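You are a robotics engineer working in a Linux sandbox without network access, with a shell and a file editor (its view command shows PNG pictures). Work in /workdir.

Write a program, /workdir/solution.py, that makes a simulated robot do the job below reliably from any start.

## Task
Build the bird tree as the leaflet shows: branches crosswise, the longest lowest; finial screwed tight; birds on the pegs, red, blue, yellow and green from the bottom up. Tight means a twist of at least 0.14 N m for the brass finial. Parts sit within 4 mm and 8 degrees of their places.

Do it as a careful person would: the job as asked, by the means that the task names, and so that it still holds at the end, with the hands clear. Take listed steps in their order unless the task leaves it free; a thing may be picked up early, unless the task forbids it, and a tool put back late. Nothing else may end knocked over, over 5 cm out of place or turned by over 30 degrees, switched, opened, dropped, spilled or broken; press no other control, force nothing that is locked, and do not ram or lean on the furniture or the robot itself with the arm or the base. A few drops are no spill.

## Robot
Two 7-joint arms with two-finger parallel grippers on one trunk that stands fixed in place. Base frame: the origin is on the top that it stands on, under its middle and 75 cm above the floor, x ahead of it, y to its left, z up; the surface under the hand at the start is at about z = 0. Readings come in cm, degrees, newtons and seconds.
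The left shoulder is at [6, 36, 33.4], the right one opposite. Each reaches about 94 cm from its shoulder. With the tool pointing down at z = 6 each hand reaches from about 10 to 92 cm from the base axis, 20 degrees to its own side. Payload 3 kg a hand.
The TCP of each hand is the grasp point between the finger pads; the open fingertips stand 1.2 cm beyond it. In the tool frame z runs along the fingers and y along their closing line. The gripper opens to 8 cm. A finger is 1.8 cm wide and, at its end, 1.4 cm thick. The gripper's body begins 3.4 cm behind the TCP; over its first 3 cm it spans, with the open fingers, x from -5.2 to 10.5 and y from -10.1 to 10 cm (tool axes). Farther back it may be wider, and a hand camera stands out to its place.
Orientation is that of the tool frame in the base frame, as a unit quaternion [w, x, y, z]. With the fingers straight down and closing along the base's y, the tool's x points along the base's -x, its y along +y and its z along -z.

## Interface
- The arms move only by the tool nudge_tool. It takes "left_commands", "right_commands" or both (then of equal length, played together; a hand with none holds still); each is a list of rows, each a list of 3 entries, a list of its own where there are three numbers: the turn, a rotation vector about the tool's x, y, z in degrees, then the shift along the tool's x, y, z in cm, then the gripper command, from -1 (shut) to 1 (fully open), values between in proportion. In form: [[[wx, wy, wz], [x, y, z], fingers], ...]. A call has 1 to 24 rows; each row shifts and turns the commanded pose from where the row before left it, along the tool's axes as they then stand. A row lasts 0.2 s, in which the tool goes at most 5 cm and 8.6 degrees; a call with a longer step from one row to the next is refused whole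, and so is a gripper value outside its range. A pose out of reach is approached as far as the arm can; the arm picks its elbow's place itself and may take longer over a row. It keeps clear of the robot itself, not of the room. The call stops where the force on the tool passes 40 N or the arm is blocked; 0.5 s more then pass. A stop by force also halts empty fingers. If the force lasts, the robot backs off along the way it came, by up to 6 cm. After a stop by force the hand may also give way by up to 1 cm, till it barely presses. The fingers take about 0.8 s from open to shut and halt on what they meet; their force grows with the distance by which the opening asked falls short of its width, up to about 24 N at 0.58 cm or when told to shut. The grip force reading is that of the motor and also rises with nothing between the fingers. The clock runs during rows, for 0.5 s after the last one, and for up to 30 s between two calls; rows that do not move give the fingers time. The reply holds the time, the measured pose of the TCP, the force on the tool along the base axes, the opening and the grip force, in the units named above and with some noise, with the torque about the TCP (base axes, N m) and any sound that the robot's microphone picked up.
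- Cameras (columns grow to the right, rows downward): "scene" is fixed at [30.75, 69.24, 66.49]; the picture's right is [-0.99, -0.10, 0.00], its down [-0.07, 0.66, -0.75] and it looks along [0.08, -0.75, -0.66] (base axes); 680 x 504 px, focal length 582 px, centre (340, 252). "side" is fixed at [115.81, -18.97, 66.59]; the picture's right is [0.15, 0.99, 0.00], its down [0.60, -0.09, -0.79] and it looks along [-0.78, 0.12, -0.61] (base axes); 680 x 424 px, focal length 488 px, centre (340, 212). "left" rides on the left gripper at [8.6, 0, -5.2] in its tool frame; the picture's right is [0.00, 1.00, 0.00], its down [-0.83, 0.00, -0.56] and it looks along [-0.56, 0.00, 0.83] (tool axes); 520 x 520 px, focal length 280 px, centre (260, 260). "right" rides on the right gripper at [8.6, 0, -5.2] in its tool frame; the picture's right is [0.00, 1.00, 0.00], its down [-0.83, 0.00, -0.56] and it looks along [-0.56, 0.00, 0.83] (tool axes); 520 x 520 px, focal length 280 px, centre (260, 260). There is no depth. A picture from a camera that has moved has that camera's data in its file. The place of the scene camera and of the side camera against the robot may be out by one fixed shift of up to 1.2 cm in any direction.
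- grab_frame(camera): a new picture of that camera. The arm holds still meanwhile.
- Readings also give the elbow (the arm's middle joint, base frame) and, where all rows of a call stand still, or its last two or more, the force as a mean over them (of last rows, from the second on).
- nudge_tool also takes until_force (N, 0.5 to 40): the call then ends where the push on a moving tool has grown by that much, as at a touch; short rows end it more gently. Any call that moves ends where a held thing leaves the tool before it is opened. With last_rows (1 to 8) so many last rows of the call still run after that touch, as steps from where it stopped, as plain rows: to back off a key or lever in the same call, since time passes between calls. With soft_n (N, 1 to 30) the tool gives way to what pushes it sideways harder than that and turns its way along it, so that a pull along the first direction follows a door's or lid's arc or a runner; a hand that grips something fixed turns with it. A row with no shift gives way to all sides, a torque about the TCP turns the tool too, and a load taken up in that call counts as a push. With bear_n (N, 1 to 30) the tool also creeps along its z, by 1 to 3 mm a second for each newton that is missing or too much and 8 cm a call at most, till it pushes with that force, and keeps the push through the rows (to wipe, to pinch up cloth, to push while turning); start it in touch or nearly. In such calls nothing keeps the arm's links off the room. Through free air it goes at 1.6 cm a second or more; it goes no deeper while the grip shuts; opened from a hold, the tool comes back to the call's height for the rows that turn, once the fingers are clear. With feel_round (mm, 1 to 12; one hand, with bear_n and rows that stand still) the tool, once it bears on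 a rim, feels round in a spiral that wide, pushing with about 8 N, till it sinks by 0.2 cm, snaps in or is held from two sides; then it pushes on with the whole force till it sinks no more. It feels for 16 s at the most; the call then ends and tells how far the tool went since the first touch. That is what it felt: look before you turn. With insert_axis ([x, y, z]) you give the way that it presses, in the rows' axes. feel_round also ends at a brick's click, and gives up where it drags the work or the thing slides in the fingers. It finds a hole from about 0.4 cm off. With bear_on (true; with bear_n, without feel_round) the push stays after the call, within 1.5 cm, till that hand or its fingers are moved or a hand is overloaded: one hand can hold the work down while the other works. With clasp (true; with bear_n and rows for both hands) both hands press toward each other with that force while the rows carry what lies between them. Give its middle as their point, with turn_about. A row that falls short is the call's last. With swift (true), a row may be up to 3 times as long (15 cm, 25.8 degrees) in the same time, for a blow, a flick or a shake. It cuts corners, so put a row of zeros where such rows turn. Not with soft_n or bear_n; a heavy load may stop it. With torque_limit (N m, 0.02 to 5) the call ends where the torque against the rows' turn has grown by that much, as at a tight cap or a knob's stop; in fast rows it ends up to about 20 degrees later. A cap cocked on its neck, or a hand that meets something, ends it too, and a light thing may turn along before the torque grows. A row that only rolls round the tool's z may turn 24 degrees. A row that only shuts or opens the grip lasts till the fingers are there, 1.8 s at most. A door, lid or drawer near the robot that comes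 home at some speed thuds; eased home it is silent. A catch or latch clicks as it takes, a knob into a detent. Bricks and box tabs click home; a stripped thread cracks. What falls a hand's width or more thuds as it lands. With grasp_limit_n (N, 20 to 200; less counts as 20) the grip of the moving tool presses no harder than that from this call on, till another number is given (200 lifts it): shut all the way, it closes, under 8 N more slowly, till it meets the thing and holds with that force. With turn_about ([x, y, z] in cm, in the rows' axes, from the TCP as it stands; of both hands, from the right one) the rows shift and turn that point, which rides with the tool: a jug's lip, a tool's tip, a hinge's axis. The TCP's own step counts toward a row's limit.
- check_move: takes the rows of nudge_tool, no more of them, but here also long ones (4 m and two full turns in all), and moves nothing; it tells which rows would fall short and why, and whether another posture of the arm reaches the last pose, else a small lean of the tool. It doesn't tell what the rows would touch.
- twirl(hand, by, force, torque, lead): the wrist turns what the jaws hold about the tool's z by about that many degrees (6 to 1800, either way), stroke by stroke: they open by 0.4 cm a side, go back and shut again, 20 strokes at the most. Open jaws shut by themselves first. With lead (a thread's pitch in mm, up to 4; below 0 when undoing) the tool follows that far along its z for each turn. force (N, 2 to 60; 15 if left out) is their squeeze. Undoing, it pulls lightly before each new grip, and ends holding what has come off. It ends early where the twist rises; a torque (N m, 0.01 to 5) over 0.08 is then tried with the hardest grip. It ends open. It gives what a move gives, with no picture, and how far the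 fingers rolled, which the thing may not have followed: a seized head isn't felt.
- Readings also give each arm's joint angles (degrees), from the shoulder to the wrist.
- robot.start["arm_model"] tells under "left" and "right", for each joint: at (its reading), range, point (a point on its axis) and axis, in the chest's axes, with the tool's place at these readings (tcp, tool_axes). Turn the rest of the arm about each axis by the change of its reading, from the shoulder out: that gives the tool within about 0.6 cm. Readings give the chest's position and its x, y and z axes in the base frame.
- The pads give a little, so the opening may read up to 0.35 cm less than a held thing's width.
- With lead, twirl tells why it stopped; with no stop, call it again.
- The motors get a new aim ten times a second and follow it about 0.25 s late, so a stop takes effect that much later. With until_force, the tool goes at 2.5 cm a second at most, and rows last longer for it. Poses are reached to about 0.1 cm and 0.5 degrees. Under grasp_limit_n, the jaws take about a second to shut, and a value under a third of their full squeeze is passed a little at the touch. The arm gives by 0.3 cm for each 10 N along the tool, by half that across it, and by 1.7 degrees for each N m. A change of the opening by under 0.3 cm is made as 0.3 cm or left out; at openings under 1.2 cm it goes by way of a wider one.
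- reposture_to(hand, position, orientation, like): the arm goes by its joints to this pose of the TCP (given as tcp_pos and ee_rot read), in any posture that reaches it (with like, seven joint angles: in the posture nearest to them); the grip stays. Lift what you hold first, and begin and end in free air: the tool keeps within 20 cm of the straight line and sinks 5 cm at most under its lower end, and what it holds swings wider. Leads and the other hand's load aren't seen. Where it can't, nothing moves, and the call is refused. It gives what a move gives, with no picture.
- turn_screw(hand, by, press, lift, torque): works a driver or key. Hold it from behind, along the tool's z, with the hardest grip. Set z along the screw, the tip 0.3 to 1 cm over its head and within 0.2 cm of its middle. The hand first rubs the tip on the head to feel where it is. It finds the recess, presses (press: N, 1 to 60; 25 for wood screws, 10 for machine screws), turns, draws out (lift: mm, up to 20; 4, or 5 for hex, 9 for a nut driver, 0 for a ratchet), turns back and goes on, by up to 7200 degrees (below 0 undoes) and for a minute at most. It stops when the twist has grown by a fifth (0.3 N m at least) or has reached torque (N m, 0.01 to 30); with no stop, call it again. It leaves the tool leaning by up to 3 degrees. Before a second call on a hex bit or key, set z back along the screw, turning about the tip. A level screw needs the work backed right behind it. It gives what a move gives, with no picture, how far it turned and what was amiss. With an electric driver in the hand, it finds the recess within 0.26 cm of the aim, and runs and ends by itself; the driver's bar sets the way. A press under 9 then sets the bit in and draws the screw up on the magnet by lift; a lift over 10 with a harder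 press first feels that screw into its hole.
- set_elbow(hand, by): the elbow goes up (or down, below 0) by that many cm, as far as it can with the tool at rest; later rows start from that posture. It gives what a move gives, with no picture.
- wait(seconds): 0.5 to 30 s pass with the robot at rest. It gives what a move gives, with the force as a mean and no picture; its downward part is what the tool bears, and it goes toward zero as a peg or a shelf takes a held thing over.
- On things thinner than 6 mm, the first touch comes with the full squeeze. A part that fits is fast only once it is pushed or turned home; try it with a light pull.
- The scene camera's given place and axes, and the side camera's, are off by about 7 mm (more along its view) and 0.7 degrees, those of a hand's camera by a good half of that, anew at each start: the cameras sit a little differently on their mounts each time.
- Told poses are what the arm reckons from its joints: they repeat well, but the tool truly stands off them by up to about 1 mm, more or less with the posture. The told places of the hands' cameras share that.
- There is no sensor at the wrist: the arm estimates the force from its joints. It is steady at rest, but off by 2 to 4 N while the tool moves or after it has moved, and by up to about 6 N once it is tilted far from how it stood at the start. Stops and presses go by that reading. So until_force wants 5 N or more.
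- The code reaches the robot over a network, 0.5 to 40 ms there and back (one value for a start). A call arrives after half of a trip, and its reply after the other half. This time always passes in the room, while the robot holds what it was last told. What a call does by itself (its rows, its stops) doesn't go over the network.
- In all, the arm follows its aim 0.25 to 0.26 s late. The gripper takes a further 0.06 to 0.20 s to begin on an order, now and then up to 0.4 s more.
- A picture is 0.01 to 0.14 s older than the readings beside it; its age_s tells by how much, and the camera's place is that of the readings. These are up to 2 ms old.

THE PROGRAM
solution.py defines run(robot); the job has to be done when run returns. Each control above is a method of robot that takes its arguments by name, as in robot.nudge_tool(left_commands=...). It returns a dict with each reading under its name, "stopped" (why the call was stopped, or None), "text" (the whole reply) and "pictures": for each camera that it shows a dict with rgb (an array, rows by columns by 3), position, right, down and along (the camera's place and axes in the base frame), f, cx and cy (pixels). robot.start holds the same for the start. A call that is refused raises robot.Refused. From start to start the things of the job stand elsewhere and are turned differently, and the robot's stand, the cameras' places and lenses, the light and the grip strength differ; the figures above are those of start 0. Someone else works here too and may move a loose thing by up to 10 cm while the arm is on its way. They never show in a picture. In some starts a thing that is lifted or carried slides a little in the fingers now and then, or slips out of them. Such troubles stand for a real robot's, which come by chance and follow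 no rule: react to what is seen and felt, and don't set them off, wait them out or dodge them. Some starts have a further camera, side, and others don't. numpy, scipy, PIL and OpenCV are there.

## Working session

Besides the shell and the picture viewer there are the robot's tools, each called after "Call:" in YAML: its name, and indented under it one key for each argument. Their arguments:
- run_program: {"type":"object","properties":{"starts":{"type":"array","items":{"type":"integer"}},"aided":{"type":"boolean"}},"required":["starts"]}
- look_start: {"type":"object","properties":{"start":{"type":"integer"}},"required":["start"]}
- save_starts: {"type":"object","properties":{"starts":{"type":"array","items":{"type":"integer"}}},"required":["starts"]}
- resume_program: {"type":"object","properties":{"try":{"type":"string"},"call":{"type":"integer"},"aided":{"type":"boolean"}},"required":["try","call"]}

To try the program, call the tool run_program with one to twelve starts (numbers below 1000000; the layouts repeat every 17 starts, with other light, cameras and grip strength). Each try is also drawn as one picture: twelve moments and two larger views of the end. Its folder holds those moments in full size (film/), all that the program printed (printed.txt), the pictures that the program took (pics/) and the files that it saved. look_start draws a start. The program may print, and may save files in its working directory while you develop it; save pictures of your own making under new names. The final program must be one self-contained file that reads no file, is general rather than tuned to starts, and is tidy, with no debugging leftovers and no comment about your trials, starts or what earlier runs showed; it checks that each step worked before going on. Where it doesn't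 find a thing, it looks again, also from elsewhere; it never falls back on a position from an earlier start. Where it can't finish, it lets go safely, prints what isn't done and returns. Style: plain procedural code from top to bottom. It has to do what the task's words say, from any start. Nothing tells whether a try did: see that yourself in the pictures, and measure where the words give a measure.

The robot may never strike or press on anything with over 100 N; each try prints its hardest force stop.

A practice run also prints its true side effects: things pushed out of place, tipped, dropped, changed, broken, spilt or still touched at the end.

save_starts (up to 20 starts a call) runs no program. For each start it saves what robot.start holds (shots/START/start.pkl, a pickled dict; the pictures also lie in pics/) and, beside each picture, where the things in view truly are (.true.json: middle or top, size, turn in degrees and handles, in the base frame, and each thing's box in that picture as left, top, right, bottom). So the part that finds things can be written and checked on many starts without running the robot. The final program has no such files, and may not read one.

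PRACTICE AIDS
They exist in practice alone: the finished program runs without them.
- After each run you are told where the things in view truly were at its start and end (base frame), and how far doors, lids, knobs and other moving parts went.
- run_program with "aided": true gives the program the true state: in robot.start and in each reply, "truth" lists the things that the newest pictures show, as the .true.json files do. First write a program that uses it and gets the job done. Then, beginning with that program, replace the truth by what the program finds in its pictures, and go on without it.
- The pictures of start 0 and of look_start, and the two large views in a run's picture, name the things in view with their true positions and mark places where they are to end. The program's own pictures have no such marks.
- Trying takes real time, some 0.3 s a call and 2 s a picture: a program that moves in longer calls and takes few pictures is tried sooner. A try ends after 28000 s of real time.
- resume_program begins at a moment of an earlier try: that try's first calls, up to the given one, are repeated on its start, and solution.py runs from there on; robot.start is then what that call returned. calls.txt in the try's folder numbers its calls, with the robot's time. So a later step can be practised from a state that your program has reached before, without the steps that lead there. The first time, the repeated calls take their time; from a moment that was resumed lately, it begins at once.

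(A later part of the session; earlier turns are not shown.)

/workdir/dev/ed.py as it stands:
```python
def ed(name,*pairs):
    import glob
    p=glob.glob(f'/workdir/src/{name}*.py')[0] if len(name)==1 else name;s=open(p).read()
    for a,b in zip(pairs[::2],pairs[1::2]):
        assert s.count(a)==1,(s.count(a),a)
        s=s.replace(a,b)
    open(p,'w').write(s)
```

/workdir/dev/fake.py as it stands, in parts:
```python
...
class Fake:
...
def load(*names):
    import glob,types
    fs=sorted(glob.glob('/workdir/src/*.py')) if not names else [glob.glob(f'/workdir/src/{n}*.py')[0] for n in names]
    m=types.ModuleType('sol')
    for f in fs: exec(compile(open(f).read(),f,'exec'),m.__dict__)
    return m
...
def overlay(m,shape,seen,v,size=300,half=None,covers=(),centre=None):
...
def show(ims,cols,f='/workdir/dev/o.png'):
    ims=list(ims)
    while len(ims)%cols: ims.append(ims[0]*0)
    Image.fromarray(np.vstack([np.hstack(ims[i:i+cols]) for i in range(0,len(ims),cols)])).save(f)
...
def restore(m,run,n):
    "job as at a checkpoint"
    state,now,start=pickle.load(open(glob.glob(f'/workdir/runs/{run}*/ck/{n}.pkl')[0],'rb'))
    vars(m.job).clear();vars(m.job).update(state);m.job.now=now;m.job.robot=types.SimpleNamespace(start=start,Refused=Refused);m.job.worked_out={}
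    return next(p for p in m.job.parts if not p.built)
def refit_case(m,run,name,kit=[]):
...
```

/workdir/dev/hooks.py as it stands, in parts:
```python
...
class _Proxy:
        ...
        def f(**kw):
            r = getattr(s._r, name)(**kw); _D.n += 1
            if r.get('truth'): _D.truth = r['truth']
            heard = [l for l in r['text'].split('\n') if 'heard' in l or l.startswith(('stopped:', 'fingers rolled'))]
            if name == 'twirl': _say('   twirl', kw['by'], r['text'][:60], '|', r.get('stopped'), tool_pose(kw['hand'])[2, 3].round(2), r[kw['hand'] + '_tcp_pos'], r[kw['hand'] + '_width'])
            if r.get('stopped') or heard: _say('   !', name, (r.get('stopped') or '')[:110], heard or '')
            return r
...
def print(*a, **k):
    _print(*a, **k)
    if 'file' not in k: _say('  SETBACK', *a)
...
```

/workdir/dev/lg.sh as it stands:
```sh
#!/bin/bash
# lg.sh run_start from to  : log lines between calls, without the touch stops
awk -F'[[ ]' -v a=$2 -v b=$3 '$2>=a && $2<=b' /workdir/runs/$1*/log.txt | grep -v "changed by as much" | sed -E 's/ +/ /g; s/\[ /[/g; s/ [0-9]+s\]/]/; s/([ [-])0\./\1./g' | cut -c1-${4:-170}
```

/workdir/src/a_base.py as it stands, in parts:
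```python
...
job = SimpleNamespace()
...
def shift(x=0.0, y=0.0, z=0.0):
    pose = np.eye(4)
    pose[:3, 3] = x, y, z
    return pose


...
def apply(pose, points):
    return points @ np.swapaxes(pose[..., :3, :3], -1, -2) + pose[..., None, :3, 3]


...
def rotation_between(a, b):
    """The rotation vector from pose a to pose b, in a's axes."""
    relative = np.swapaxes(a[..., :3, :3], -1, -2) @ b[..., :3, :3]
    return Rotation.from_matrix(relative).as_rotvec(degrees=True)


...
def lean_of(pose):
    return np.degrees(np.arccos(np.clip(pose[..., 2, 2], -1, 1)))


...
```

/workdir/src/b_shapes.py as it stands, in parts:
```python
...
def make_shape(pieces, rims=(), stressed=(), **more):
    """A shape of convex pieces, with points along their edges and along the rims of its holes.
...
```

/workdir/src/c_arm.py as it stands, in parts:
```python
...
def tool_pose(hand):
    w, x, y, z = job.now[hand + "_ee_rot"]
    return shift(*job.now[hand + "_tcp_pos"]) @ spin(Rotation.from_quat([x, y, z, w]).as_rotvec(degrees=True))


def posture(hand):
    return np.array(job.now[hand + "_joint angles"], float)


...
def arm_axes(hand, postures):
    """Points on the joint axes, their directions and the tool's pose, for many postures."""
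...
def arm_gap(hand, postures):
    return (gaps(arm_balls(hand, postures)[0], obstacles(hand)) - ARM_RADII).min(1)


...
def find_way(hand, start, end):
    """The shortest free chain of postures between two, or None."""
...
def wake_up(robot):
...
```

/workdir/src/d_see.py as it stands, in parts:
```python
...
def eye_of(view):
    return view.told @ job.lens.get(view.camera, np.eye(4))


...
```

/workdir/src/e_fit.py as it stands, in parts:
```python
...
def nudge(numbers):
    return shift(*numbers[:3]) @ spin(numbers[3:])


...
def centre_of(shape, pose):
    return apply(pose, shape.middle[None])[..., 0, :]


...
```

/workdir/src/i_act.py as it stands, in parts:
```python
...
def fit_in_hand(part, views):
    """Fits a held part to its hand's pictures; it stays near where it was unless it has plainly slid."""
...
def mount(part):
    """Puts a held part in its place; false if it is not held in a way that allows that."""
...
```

View /workdir/dev/o.png

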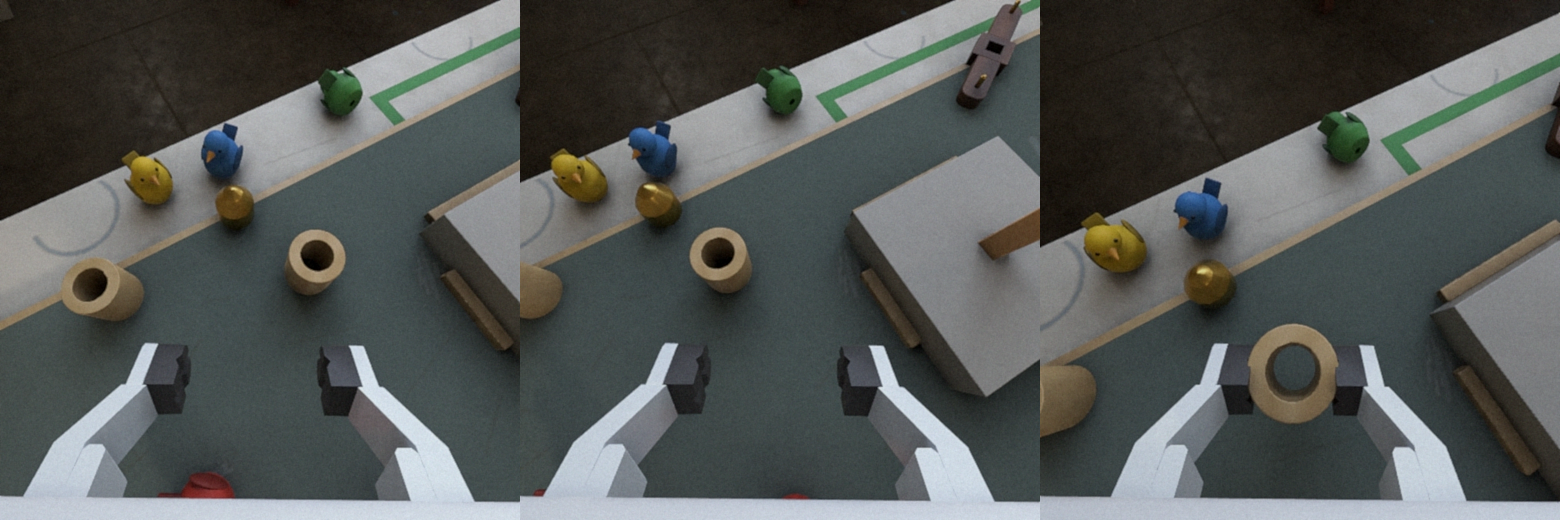

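```bash
cd /workdir && python - <<'EOF'
import cv2,glob,numpy as np
fs=sorted(glob.glob('/workdir/runs/015_start31/pics/*.png'),key=lambda f:int(f.split('/')[-1].split('_')[0]))
print([f.split('/')[-1] for f in fs[:3]],[f.split('/')[-1] for f in fs[-33:-20]])
fs=fs[-29:-26]
cv2.imwrite('/workdir/dev/o.png',np.hstack([cv2.imread(f) for f in fs]))
EOF
sed -n 425,445p runs/015_start31/calls.txt | tr '\n' ';'
```

```text
['000_scene.png', '000_left.png', '000_right.png'] ['1514_right.png', '1516_right.png', '1518_right.png', '1520_right.png', '1522_right.png', '1525_left.png', '1527_left.png', '1529_left.png', '1531_left.png', '1534_right.png', '1536_right.png', '1539_right.png', '1542_right.png']
425 499.7 s nudge_tool;426 500.8 s nudge_tool;427 500.8 s grab_frame;428 502.9 s reposture_to;429 504.0 s nudge_tool;430 505.8 s reposture_to;431 505.8 s grab_frame;432 507.9 s reposture_to;433 507.9 s grab_frame;434 510.2 s reposture_to;435 510.3 s grab_frame;436 512.1 s reposture_to;437 512.1 s grab_frame;438 518.6 s reposture_to;439 521.3 s reposture_to;440 521.3 s grab_frame;441 522.8 s reposture_to;442 522.9 s grab_frame;443 524.8 s reposture_to;444 524.8 s grab_frame;445 526.1 s reposture_to;
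```

View /workdir/dev/o.png

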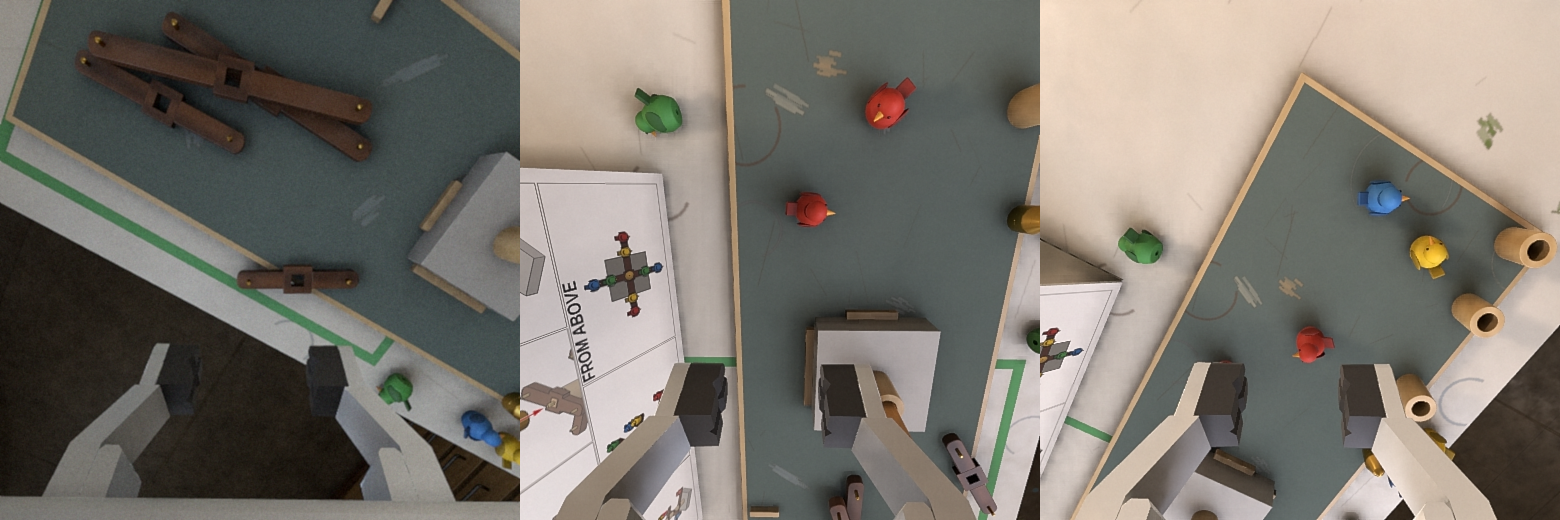

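```bash
cd /workdir/dev && grep -h -B2 "refused" ../runs/015_start17/log.txt | grep -v "in hand" | cut -c1-90 | head -24; cat > d6.py <<'EOF'
from fake import *
import sys
np.set_printoptions(precision=0,suppress=True,linewidth=200)
m=load()
for run,n in [a.split(':') for a in sys.argv[1:]]:
    restore(m,run,int(n));part=[p for p in m.job.parts if p.hand][0]
    def call(c,**k):
        print(c);raise SystemExit
    def travel(hand,goal,end):
        w=m.find_way(hand,m.posture(hand),end);print(run,n,hand,'\n',m.posture(hand),m.tool_pose(hand)[:3,3])
        p=m.posture(hand)
        for q in w:
            T=m.arm_axes(hand,np.linspace(p,q,20))[2][:,:3,3];L=np.linspace(T[0],T[-1],20)
            print(' ',q,T[-1],'dev %.0f sink %.1f gap %.1f'%(np.linalg.norm(T-L,axis=1).max(),L[:,2].min()-T[:,2].min(),m.arm_gap(hand,np.linspace(p,q,20)).min()));p=q
        raise KeyError
    m.call=call;m.travel=travel
    try: m.mount(part)
    except KeyError: pass
print(np.array(m.job.robot.start['arm_model']['left']['range']).T)
EOF
OMP_NUM_THREADS=1 python d6.py 015_start27:371 015_start27:470
```

```text
[457 597s]   mount
[457 597s]   seat (0.2 -0.3 14.5 h120 t-67 r-1) drop 1.0
[458 598s]   SETBACK spacer 3: a move was refused: it found no way there; nothing moved
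--
[739 906s]   mount
[739 906s]   seat (-0.1 -0.5 14.5 h59 t-66 r1) drop 1.0
[740 907s]   SETBACK spacer 3: a move was refused: it found no way there; nothing moved
[740 907s]   mount
[740 907s]   seat (-0.1 0.2 14.5 h-61 t-66 r1) drop 1.0
[740 907s]   SETBACK spacer 3: a move was refused: it found no way there; nothing moved
--
[909 1307s]   mount
[909 1307s]   seat (-0.4 -10.6 9.9 h23 t-31 r0) drop 0.0
[910 1309s]   SETBACK first red bird: a move was refused: it found no way there; nothing m
--
[957 1379s]   mount
[957 1379s]   seat (0.2 -10.5 10.1 h143 t-31 r-1) drop 0.0
[957 1379s]   SETBACK second red bird: a move was refused: it found no way there; nothing 
[957 1379s]   mount
[957 1379s]   seat (0.2 -10.5 10.1 h143 t-31 r-1) drop 0.0
[957 1379s]   SETBACK second red bird: a move was refused: it found no way there; nothing 
[[-164.  -99. -164.    6. -164.  -33. -209.]
 [ 164.   99.  164.  174.  164.  179.  119.]]
```

```bash
cd /workdir/dev && sed -i 's/^    m.call=call;m.travel=travel/    m.call=call;m.travel=travel;m.job.worked_out={}/; s/except KeyError: pass/except KeyError: pass\n    print("done",m.job.failed and len(m.job.failed))/' d6.py && sed -i 's/part=\[p for p in m.job.parts if p.hand\]\[0\]/part=[p for p in m.job.parts if p.hand][0];m.job.failed=[]/' d6.py && OMP_NUM_THREADS=1 python d6.py 015_start27:371 015_start27:470 015_start17:957 015_start17:740
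```

```text
015_start27 371 right 
 [ -17.   42.    5.   98.    5.   51. -106.] [ 68. -49.   6.]
  [ 55.  33.  -7.  75. -73. 128.  22.] [57. -7. 48.] dev 8 sink 0.0 gap 9.0
  [ 55.  33.  -3. 104. -55. 118.  54.] [ 49. -12.  26.] dev 2 sink 0.0 gap 10.1
done []
015_start27 470 left 
 [ 12.  15.   8. 152.  53.  42.  19.] [35. 18.  5.]
  [ 65.  39.  -4.  76. -36.  66. -80.] [ 49. -25.  26.] dev 7 sink 0.0 gap -4.8
  [ 65.  47.  -5.  78. -38.  57. -74.] [ 49. -25.  15.] dev 0 sink 0.0 gap -4.8
done []
015_start17 957 right 
 [ 56.  37.  11. 107.  11.  62.  27.] [23. 15.  6.]
  [57. 37. 12. 72. 10. 96. 36.] [27. 25. 28.] dev 2 sink 0.0 gap -6.1
  [ 22.  25.   2. 110.   6.  75.  13.] [ 52. -13.  15.] dev 6 sink 0.0 gap -6.1
done []
015_start17 740 left 
 [ 31. -30.   5. 153.  95.  38.  69.] [41.  4. 40.]
  [ 34.  59.   9.  45.  24. 135.  35.] [45. -7. 26.] dev 16 sink 0.0 gap 6.6
done []
[[-164.  -99. -164.    6. -164.  -33. -209.]
 [ 164.   99.  164.  174.  164.  179.  119.]]
```

```bash
cd /workdir && cat runs/015_*/log.txt | grep -o "sag [-0-9.]*" | awk '{print $2}' | sort -n | tr '\n' ' '; echo; cat runs/015_*/log.txt | grep -o "seated [A-Za-z]* q[0-9.]*" | awk '{print $3 substr($2,1,1)}' | sort | head -30 | tr '\n' ' '; echo; grep -h "seated False" runs/015_*/log.txt | cut -c1-150; for s in 17 20; do grep -B7 "bird: it has turned" runs/015_start$s/log.txt | sed -E 's/ +/ /g; s/\[ /[/g; s/ [0-9]+s\]/]/; s/([ [-])0\./\1./g; s/F \[.*//' | cut -c1-150; done; grep -B4 -A6 "hand met" runs/015_start19/log.txt | sed -E 's/ +/ /g; s/\[ /[/g; s/ [0-9]+s\]/]/; s/([ [-])0\./\1./g' | cut -c1-150;  grep -B3 -A3 "passed its limit" runs/015_start27/log.txt | sed -E 's/ +/ /g; s/\[ /[/g; s/ [0-9]+s\]/]/; s/([ [-])0\./\1./g' | cut -c1-150
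```

```text
-0.54 -0.16 -0.16 -0.12 -0.10 -0.04 -0.02 -0.01 -0.01 -0.01 -0.01 -0.00 0.00 0.00 0.01 0.02 0.04 0.05 0.07 0.08 0.09 0.10 0.10 0.10 0.10 0.11 0.12 0.12 0.12 0.13 0.13 0.15 0.17 0.20 0.20 0.21 0.22 0.23 0.25 0.27 0.27 0.27 0.28 0.29 0.33 0.42 0.42 0.43 0.50 0.52 
q0.53F q0.54F q0.55T q0.56T q0.56T q0.58T q0.58T q0.58T q0.59T q0.59T q0.60T q0.60T q0.61T q0.61T q0.62T q0.63T q0.63T q0.63T q0.63T q0.63T q0.63T q0.63T q0.63T q0.63T q0.64T q0.65F q0.65F q0.65T q0.65T q0.65T 
[717 1201s]   seated False q0.65 d[-0.37  0.05 -0.27] r[-0.25 -6.75 -0.32] err[ 0.17 -0.06  0.1 ] l1.2/0 h-0/90.0
[86 139s]   seated False q0.54 d[-0.04  0.06  0.02] r[-0.08  0.07 -3.47] err[-0.07  0.02  0.04] l0.1/0 h-3/-90.0
[88 142s]   seated False q0.53 d[ 0.09 -0.    0.02] r[-0.01 -0.48  1.68] err[ 0.1  -0.02  0.12] l0.5/0 h2/-90.0
[558 947s]   seated False q0.65 d[-0.05  0.24  0.66] r[0.5  1.01 0.9 ] err[0.01 0.07 0.24] l1.8/0 h1/90.0
[909] seat (-.4 -10.6 9.9 h23 t-31 r0) drop .0
[910] SETBACK first red bird: a move was refused: it found no way there; nothing moved
[910] mount
[910] seat (-.4 -10.6 9.9 h23 t-31 r0) drop .0
[915] in hand q0.61 w2.53 d[.01 -. -.01] r[.21 -.09 .01] err[.16 .09 .08] l0.1/0 h45/135.0
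[915] mate q0.63 d[.06 .1 -.01] r[3.33 -.43 -1.02] err[.06 .11 .01] l3.4/0 h134/134.0
[915] seat None
[915] SETBACK first red bird: it has turned in the fingers
[368] feel (17.2 21.3 2.6 h-31 t-22 r7) short .00 off [-.01 -.04 -.01] 
[371] in hand q0.75 w3.3 d[.01 .07 -. ] r[-.47 -.42 -1.19] err[. . -.] l1.2/0 h-98/-8.0
[371] mount
[371] seat (-.8 -10.6 11.0 h67 t-21 r5) drop .0
[377] in hand q0.68 w3.3 d[.01 .01 -. ] r[.48 .22 .68] err[.12 -.05 .01] l2.6/3 h-0/90.0
[377] mate q0.66 d[.01 .08 -.24] r[2.75 -1.34 -.06] err[.02 .06 -.27] l2.6/1 h-92/-92.0
[377] seat None
[377] SETBACK second red bird: it has turned in the fingers
[663] refit second green bird q0.77/0.77 moved [-.04 .02 . ] rot 0 err[-.02 .01 -.04] l0.0/0 h105/-165.0
[663] grasp left w3.5 g1.6 c5.9 (-15.1 25.1 1.9 h-172 t0 r7) stand [0s]
[666] ! nudge_tool stopped in row 12 (left hand): the force on the tool changed by as much as was asked; the commanded pose now l 
[666] feel (-15.1 25.1 1.9 h-172 t0 r7) short 1.02 off [.02 -.2 1. ] F [1.5, -1.2, .1] w4.99
[666] SETBACK second green bird: the hand met something on its way
[667] grasp right w3.5 g2.0 c6.8 (-15.0 25.1 2.2 h-172 t-7 r7) stand [1s]
[674] refit second green bird q0.74/0.74 moved [.12 .01 . ] rot 0 err[.1 .02 -.04] l0.0/0 h105/-165.0
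[674] grasp right w3.5 g1.6 c6.5 (-14.9 25.2 1.9 h-172 t-7 r7) stand [0s]
[677] feel (-14.9 25.2 1.9 h-172 t-7 r7) short .00 off [.01 .04 -.02] F [-.3, -1.4, 1.9] w4.1
[680] in hand q0.67 w3.36 d[.02 .06 .05] r[-.28 .51 1.19] err[.04 -.01 -.05] l0.7/0 h104/-165.0
[680] mount
[161] refit spacer 1 q0.74/0.74 moved [.07 .04 -.39] rot 179 err[.04 .06 -.27] l90.0/90 h-169/-79.0
[161] grasp right w3.2 g5.5 c10.5 (17.3 22.2 1.7 h-79 t0 r0) lay [6s]
[163] feel (17.3 22.2 1.7 h-79 t0 r0) short .00 off [.07 -.01 .04] F [-.2, .1, 1.7] w4.14
[164] ! nudge_tool stopped in row 1 (right hand): the force on the tool passed its limit at 40 N (the readings are from after the 
[166] in hand q0.70 w3.17 d[.06 .04 .32] r[.19 -.76 -.16] err[-.08 -.02 -.07] l90.1/90 h95/-78.0
[166] mount
[166] seat None
```

```bash
cd /workdir && for s in 17 19 20 21 24 27; do awk '/=== first red/{m=1} /=== look/{exit} m{print}' runs/015_start$s/log.txt | awk '/mount/{k=0} /mate/{k++; if(k==1){match($0,/err.*/); e=substr($0,RSTART); gsub(/ +/," ",e); split(e,a,"] "); split(a[2],b," "); printf "%s", b[1]}} /sag/{printf "(%s) ", $NF}'; echo; done; grep -h -B5 -A3 -E "sag 0.5" runs/015_*/log.txt | sed -E 's/ +/ /g; s/\[ /[/g; s/ [0-9]+s\]/]/; s/([ [-])0\./\1./g' | cut -c1-130 | grep -v "in hand"
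```

```text
l3.4/0l0.7/0(-0.04) l3.2/2(0.50) (0.52) (0.43) l2.2/0(-0.00) l6.5/5(-0.16) mate(0.09) mate(-0.01) l1.6/0(0.10) l6.0/6(0.27) 
l3.4/0(0.27) l3.1/2(0.12) l3.0/0(0.00) l5.2/4(0.02) mate(0.17) mate(0.04) l2.5/0(0.20) l6.0/5(0.29) 
l0.9/0(0.11) l2.6/1l2.1/1(-0.10) l1.6/0(0.01) l2.3/1(0.23) mate(0.07) mate(0.42) l1.4/0(0.00) l4.1/5(-0.01) 
l0.7/0(0.20) l2.7/2(0.33) l1.3/0(0.10) l1.9/1(-0.54) mate(-0.02) mate(0.13) l2.3/0(0.22) l6.8/6(0.05) 
l1.2/0(-0.01) l3.0/1(0.12) l2.8/0(0.08) l4.4/3(-0.16) mate(0.10) mate(0.10) l2.6/0(-0.01) l6.3/6(0.13) 
l1.0/0(-0.12) l2.5/2(0.25) l1.5/0(0.12) l6.2/4(0.21) mate(0.27) mate(0.42) l0.9/0(0.28) l5.2/5(0.15) 
[978] mate q0.61 d[.06 .06 .04] r[-5.27 -.52 .43] err[.02 .04 -.04] l3.2/2 h134/134.0
[978] seat (0.1 -10.5 10.1 h143 t-27 r2) drop .0
[981] feel (0.1 -10.5 10.2 h143 t-27 r2) short .00 off [. .03 -.09] F [.0, -1.5, 1.3] w2.54
[982] sag .50
[985] feel (0.2 -10.6 10.2 h143 t-27 r2) short .00 off [-.02 .05 -.14] F [.8, -1.7, -1.0] w2.54
[986] sag .52
[989] feel (0.2 -10.5 10.2 h143 t-27 r2) short .00 off [. .02 -.17] F [-1.1, -1.1, -.7] w2.54
[990] sag .43
```

```bash
cd /workdir/dev && cat ../runs/015_start31/pics/1514_right.json | head -c 700; cat > /tmp/p2.py <<'EOF'
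from ed import ed
# --- fits in the shape's own axes, bore seen through
ed('e',
'''    """Fits a shape that may be off a pose by a spread in x, y, z and in turns about them, about its middle."""
    pivot = shift(*centre_of(shape, pose))
    spread = np.array(spread, float)

    def posed(numbers):
        return pivot @ nudge(numbers[:6] * spread) @ inv(pivot) @ pose
''','''    """Fits a shape that may be off a pose by a spread along its own x, y, z and in turns about them, about its middle."""
    def posed(numbers):
        return pose @ shift(*shape.middle) @ nudge(numbers[:6] * spread) @ shift(*-shape.middle)
''',
'''    index = np.flatnonzero((front != other_front) | (shape.crease & front))
''','''    far_rim = (shape.piece < 0) & ~front & through_bore(shape, eye)
    index = np.flatnonzero((front != other_front) | (shape.crease & front) | far_rim)
''',
'''        shows &= ~hides | (shape.piece[index] == piece)
''','''        shows &= ~hides | (shape.piece[index] == piece) | far_rim[index]
''',
'''def visible_edges(''','''def through_bore(shape, eye):
    """Which edge points an eye, in the shape's frame, sees through the other end of its bore."""
    point = shape.point
    along = (2 * (shape.middle[2] - point[:, 2]) / (eye[2] - point[:, 2] + 1e-9))[:, None]
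    return norm((point + along * (eye - point))[:, :2], axis=1) < shape.bore - 0.08


def visible_edges(''')
ed('b','def make_shape(pieces, rims=(), stressed=(), **more):','def make_shape(pieces, rims=(), stressed=(), bore=0.0, **more):',
'stress=np.where(np.isin(piece[:, 0], stressed), 5, 1), **more)','stress=np.where(np.isin(piece[:, 0], stressed), 5, 1), bore=bore, **more)',
'''middle=np.array([0, 0, 1.6]),
                      outline=(0, 1.6),
''','''bore=0.93,
                      middle=np.array([0, 0, 1.6]), outline=(0, 1.6),
''')
EOF
PYTHONPATH=. python /tmp/p2.py; cat > d7.py <<'EOF'
"d7.py run kind: repeats the in-hand fits of a kind; prints quality, change, lean vs truth"
from fake import *
import sys,os
np.set_printoptions(precision=2,suppress=True,linewidth=200)
m=load();m.wake_up(Fake(1))
for d in sorted(glob.glob(f'/workdir/runs/{sys.argv[1]}*')):
    run=d.split('/')[-1];out=[]
    for f in sorted(glob.glob(f'{d}/ov/*_hand_{sys.argv[2]}.jpg')):
        n=os.path.basename(f)[:4]
        if int(n)>int(sys.argv[3]): continue
        part,V,D=refit_case(m,run,n+'_hand')
        if len(V)<2: continue
        P=part.in_hand;q=m.fit_in_hand(part,V);W=V[-1].tool@part.in_hand;c=m.centre_of(part.shape,W)
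        T=D['truth'];T=T['things'] if isinstance(T,dict) else T;t=min(T,key=lambda t:np.linalg.norm(c-t['centre']))
        out.append(f"{n} q{q:.2f} r{np.linalg.norm(m.rotation_between(P,part.in_hand)[:2]):.0f} l{m.lean_of(W):.0f}/{t['tilt']} e{np.linalg.norm(c-t['centre']):.2f}")
    print(run,' | '.join(out))
EOF
OMP_NUM_THREADS=1 python d7.py 015 spacer 330
```

```text
{"position": [70.62, -8.07, 27.95], "right": [-0.8665, -0.4992, 0.0051], "down": [-0.483, 0.8408, 0.2445], "along": [-0.1263, 0.2094, -0.9697], "f": 280.0, "cx": 260.0, "cy": 260.0, "age_s": 0.046}015_start17 0144 q0.77 r0 l180/180 e0.06 | 0196 q0.72 r0 l0/1 e0.04 | 0251 q0.52 r1 l2/2 e0.18 | 0321 q0.49 r2 l0/13 e0.32
015_start19 0131 q0.61 r3 l3/3 e0.39 | 0183 q0.60 r0 l0/1 e0.08 | 0236 q0.68 r0 l0/1 e0.04 | 0303 q0.71 r0 l0/1 e0.10
015_start20 0107 q0.73 r1 l1/1 e0.10 | 0161 q0.75 r1 l1/1 e0.11 | 0216 q0.82 r0 l0/0 e0.09 | 0268 q0.75 r0 l1/0 e0.07
015_start21 0100 q0.62 r0 l1/1 e0.05 | 0153 q0.65 r1 l1/1 e0.11 | 0220 q0.63 r0 l0/0 e0.06 | 0272 q0.68 r0 l0/1 e0.07
015_start23 0122 q0.74 r0 l0/1 e0.06 | 0189 q0.72 r1 l0/0 e0.07 | 0244 q0.70 r0 l0/1 e0.07 | 0296 q0.72 r0 l0/1 e0.09
015_start24 0099 q0.72 r1 l1/1 e0.07 | 0152 q0.68 r0 l1/1 e0.07 | 0232 q0.69 r0 l1/0 e0.09 | 0283 q0.76 r1 l1/1 e0.07
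015_start27 0187 q0.74 r0 l180/180 e0.08 | 0241 q0.69 r1 l1/1 e0.09 | 0294 q0.72 r0 l0/1 e0.14
015_start31 
```

```bash
cd /workdir/dev && cat > d8.py <<'EOF'
from fake import *
import sys
np.set_printoptions(precision=2,suppress=True,linewidth=200)
m=load();m.wake_up(Fake(1));ims=[]
for a in sys.argv[1:]:
    run,n=a.split(':');part,V,D=refit_case(m,run,n+'_hand');P=part.in_hand;q=m.fit_in_hand(part,V)
    W=V[-1].tool@part.in_hand;c=m.centre_of(part.shape,W);T=D['truth'];T=T['things'] if isinstance(T,dict) else T;t=min(T,key=lambda t:np.linalg.norm(c-t['centre']))
    print(a,round(q,2),m.centre_of(part.shape,P),m.centre_of(part.shape,part.in_hand),'true',m.apply(np.linalg.inv(V[-1].tool),np.array([t['centre']])),D['now'][part.hand+'_width'])
    ims+=[overlay(m,part.shape,np.linalg.inv(m.eye_of(v))@v.tool@part.in_hand,v) for v in V]
show(ims,6)
EOF
OMP_NUM_THREADS=1 python d8.py 015_start17:0251 015_start17:0321 015_start19:0131; ./lg.sh 015_start19 88 140 | grep -v -E "seat|grasp" | sed -E 's/F \[.*//'
```

```text
015_start17:0251 0.52 [0.03 0.01 0.69] [0.03 0.02 0.71] true [[-0.04 -0.08  0.57]] 2.91
015_start17:0321 0.49 [-0.29  0.05  0.53] [-0.31  0.08  0.52] true [[-0.02 -0.04  0.58]] 2.9
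015_start19:0131 0.61 [-0.44 -0.02  1.03] [-1.17 -0.01  1.96] true [[-1.55  0.04  2.05]] 2.66
[89] feel (-.1 .6 12.9 h-89 t-79 r0) short .00 off [.01 -.03 -.07] 
[90] in hand q0.62 w1.15 d[.01 .02 -.01] r[-1.31 .54 .12] err[.02 .02 -. ] l0.8/0 h-91/-89.0
[91] feel (-.1 .6 11.5 h-89 t-79 r0) short .27 off [.02 -.04 .27] 
[97] mate q0.91 d[-.04 .03 -.01] r[. . .07] 
[97] === spacer 1 [6.87 15.15 1.2 ] lean 0 real 286
[102] refit spacer 1 q0.78/0.78 moved [.05 -. . ] rot 0 err[.04 -.04 . ] l0.0/0 h0/-103.0
[104] feel (7.3 14.9 3.8 h150 t-45 r0) short .00 off [.02 .05 .03] 
[106] ! nudge_tool stopped in row 3 (right hand): the held thing left the tool; the commanded pose is now the measured one 
[106] SETBACK spacer 1: stopped in row 3 (right hand): the held thing left the tool; the commanded pose is now the measured one
[107] search
[117] search done None 
[122] refit spacer 1 q0.83/0.83 moved [.05 .01 . ] rot 0 err[.12 .02 . ] l0.0/0 h0/-96.0
[124] feel (6.4 15.5 3.8 h-30 t-45 r0) short .00 off [.05 .01 -.01] 
[127] in hand q0.64 w2.76 d[.01 -.02 .04] r[.16 1.14 .07] err[.04 . -.01] l1.2/0 h0/-96.0
[127] mount
[131] in hand q0.60 w2.66 d[-.73 .02 .93] r[-1.85 -3.11 -.25] err[.04 -.2 .33] l3.4/3 h-61/-158.0
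[131] mate q0.69 d[-.01 .03 -.08] r[-.09 . .63] err[.09 -.06 -.08] l0.1/0 h1/-89.0
[134] feel (-.1 .7 23.7 h-88 t-47 r-1) short .00 off [.09 .01 -.08] 
[135] in hand q0.59 w2.66 d[-.03 .02 .02] r[.13 .1 -.25] err[.06 -.13 .31] l0.3/1 h-59/-156.0
[137] feel (-.1 .6 13.7 h-88 t-47 r-1) short .00 off [-.09 -.05 .1 ] 
```

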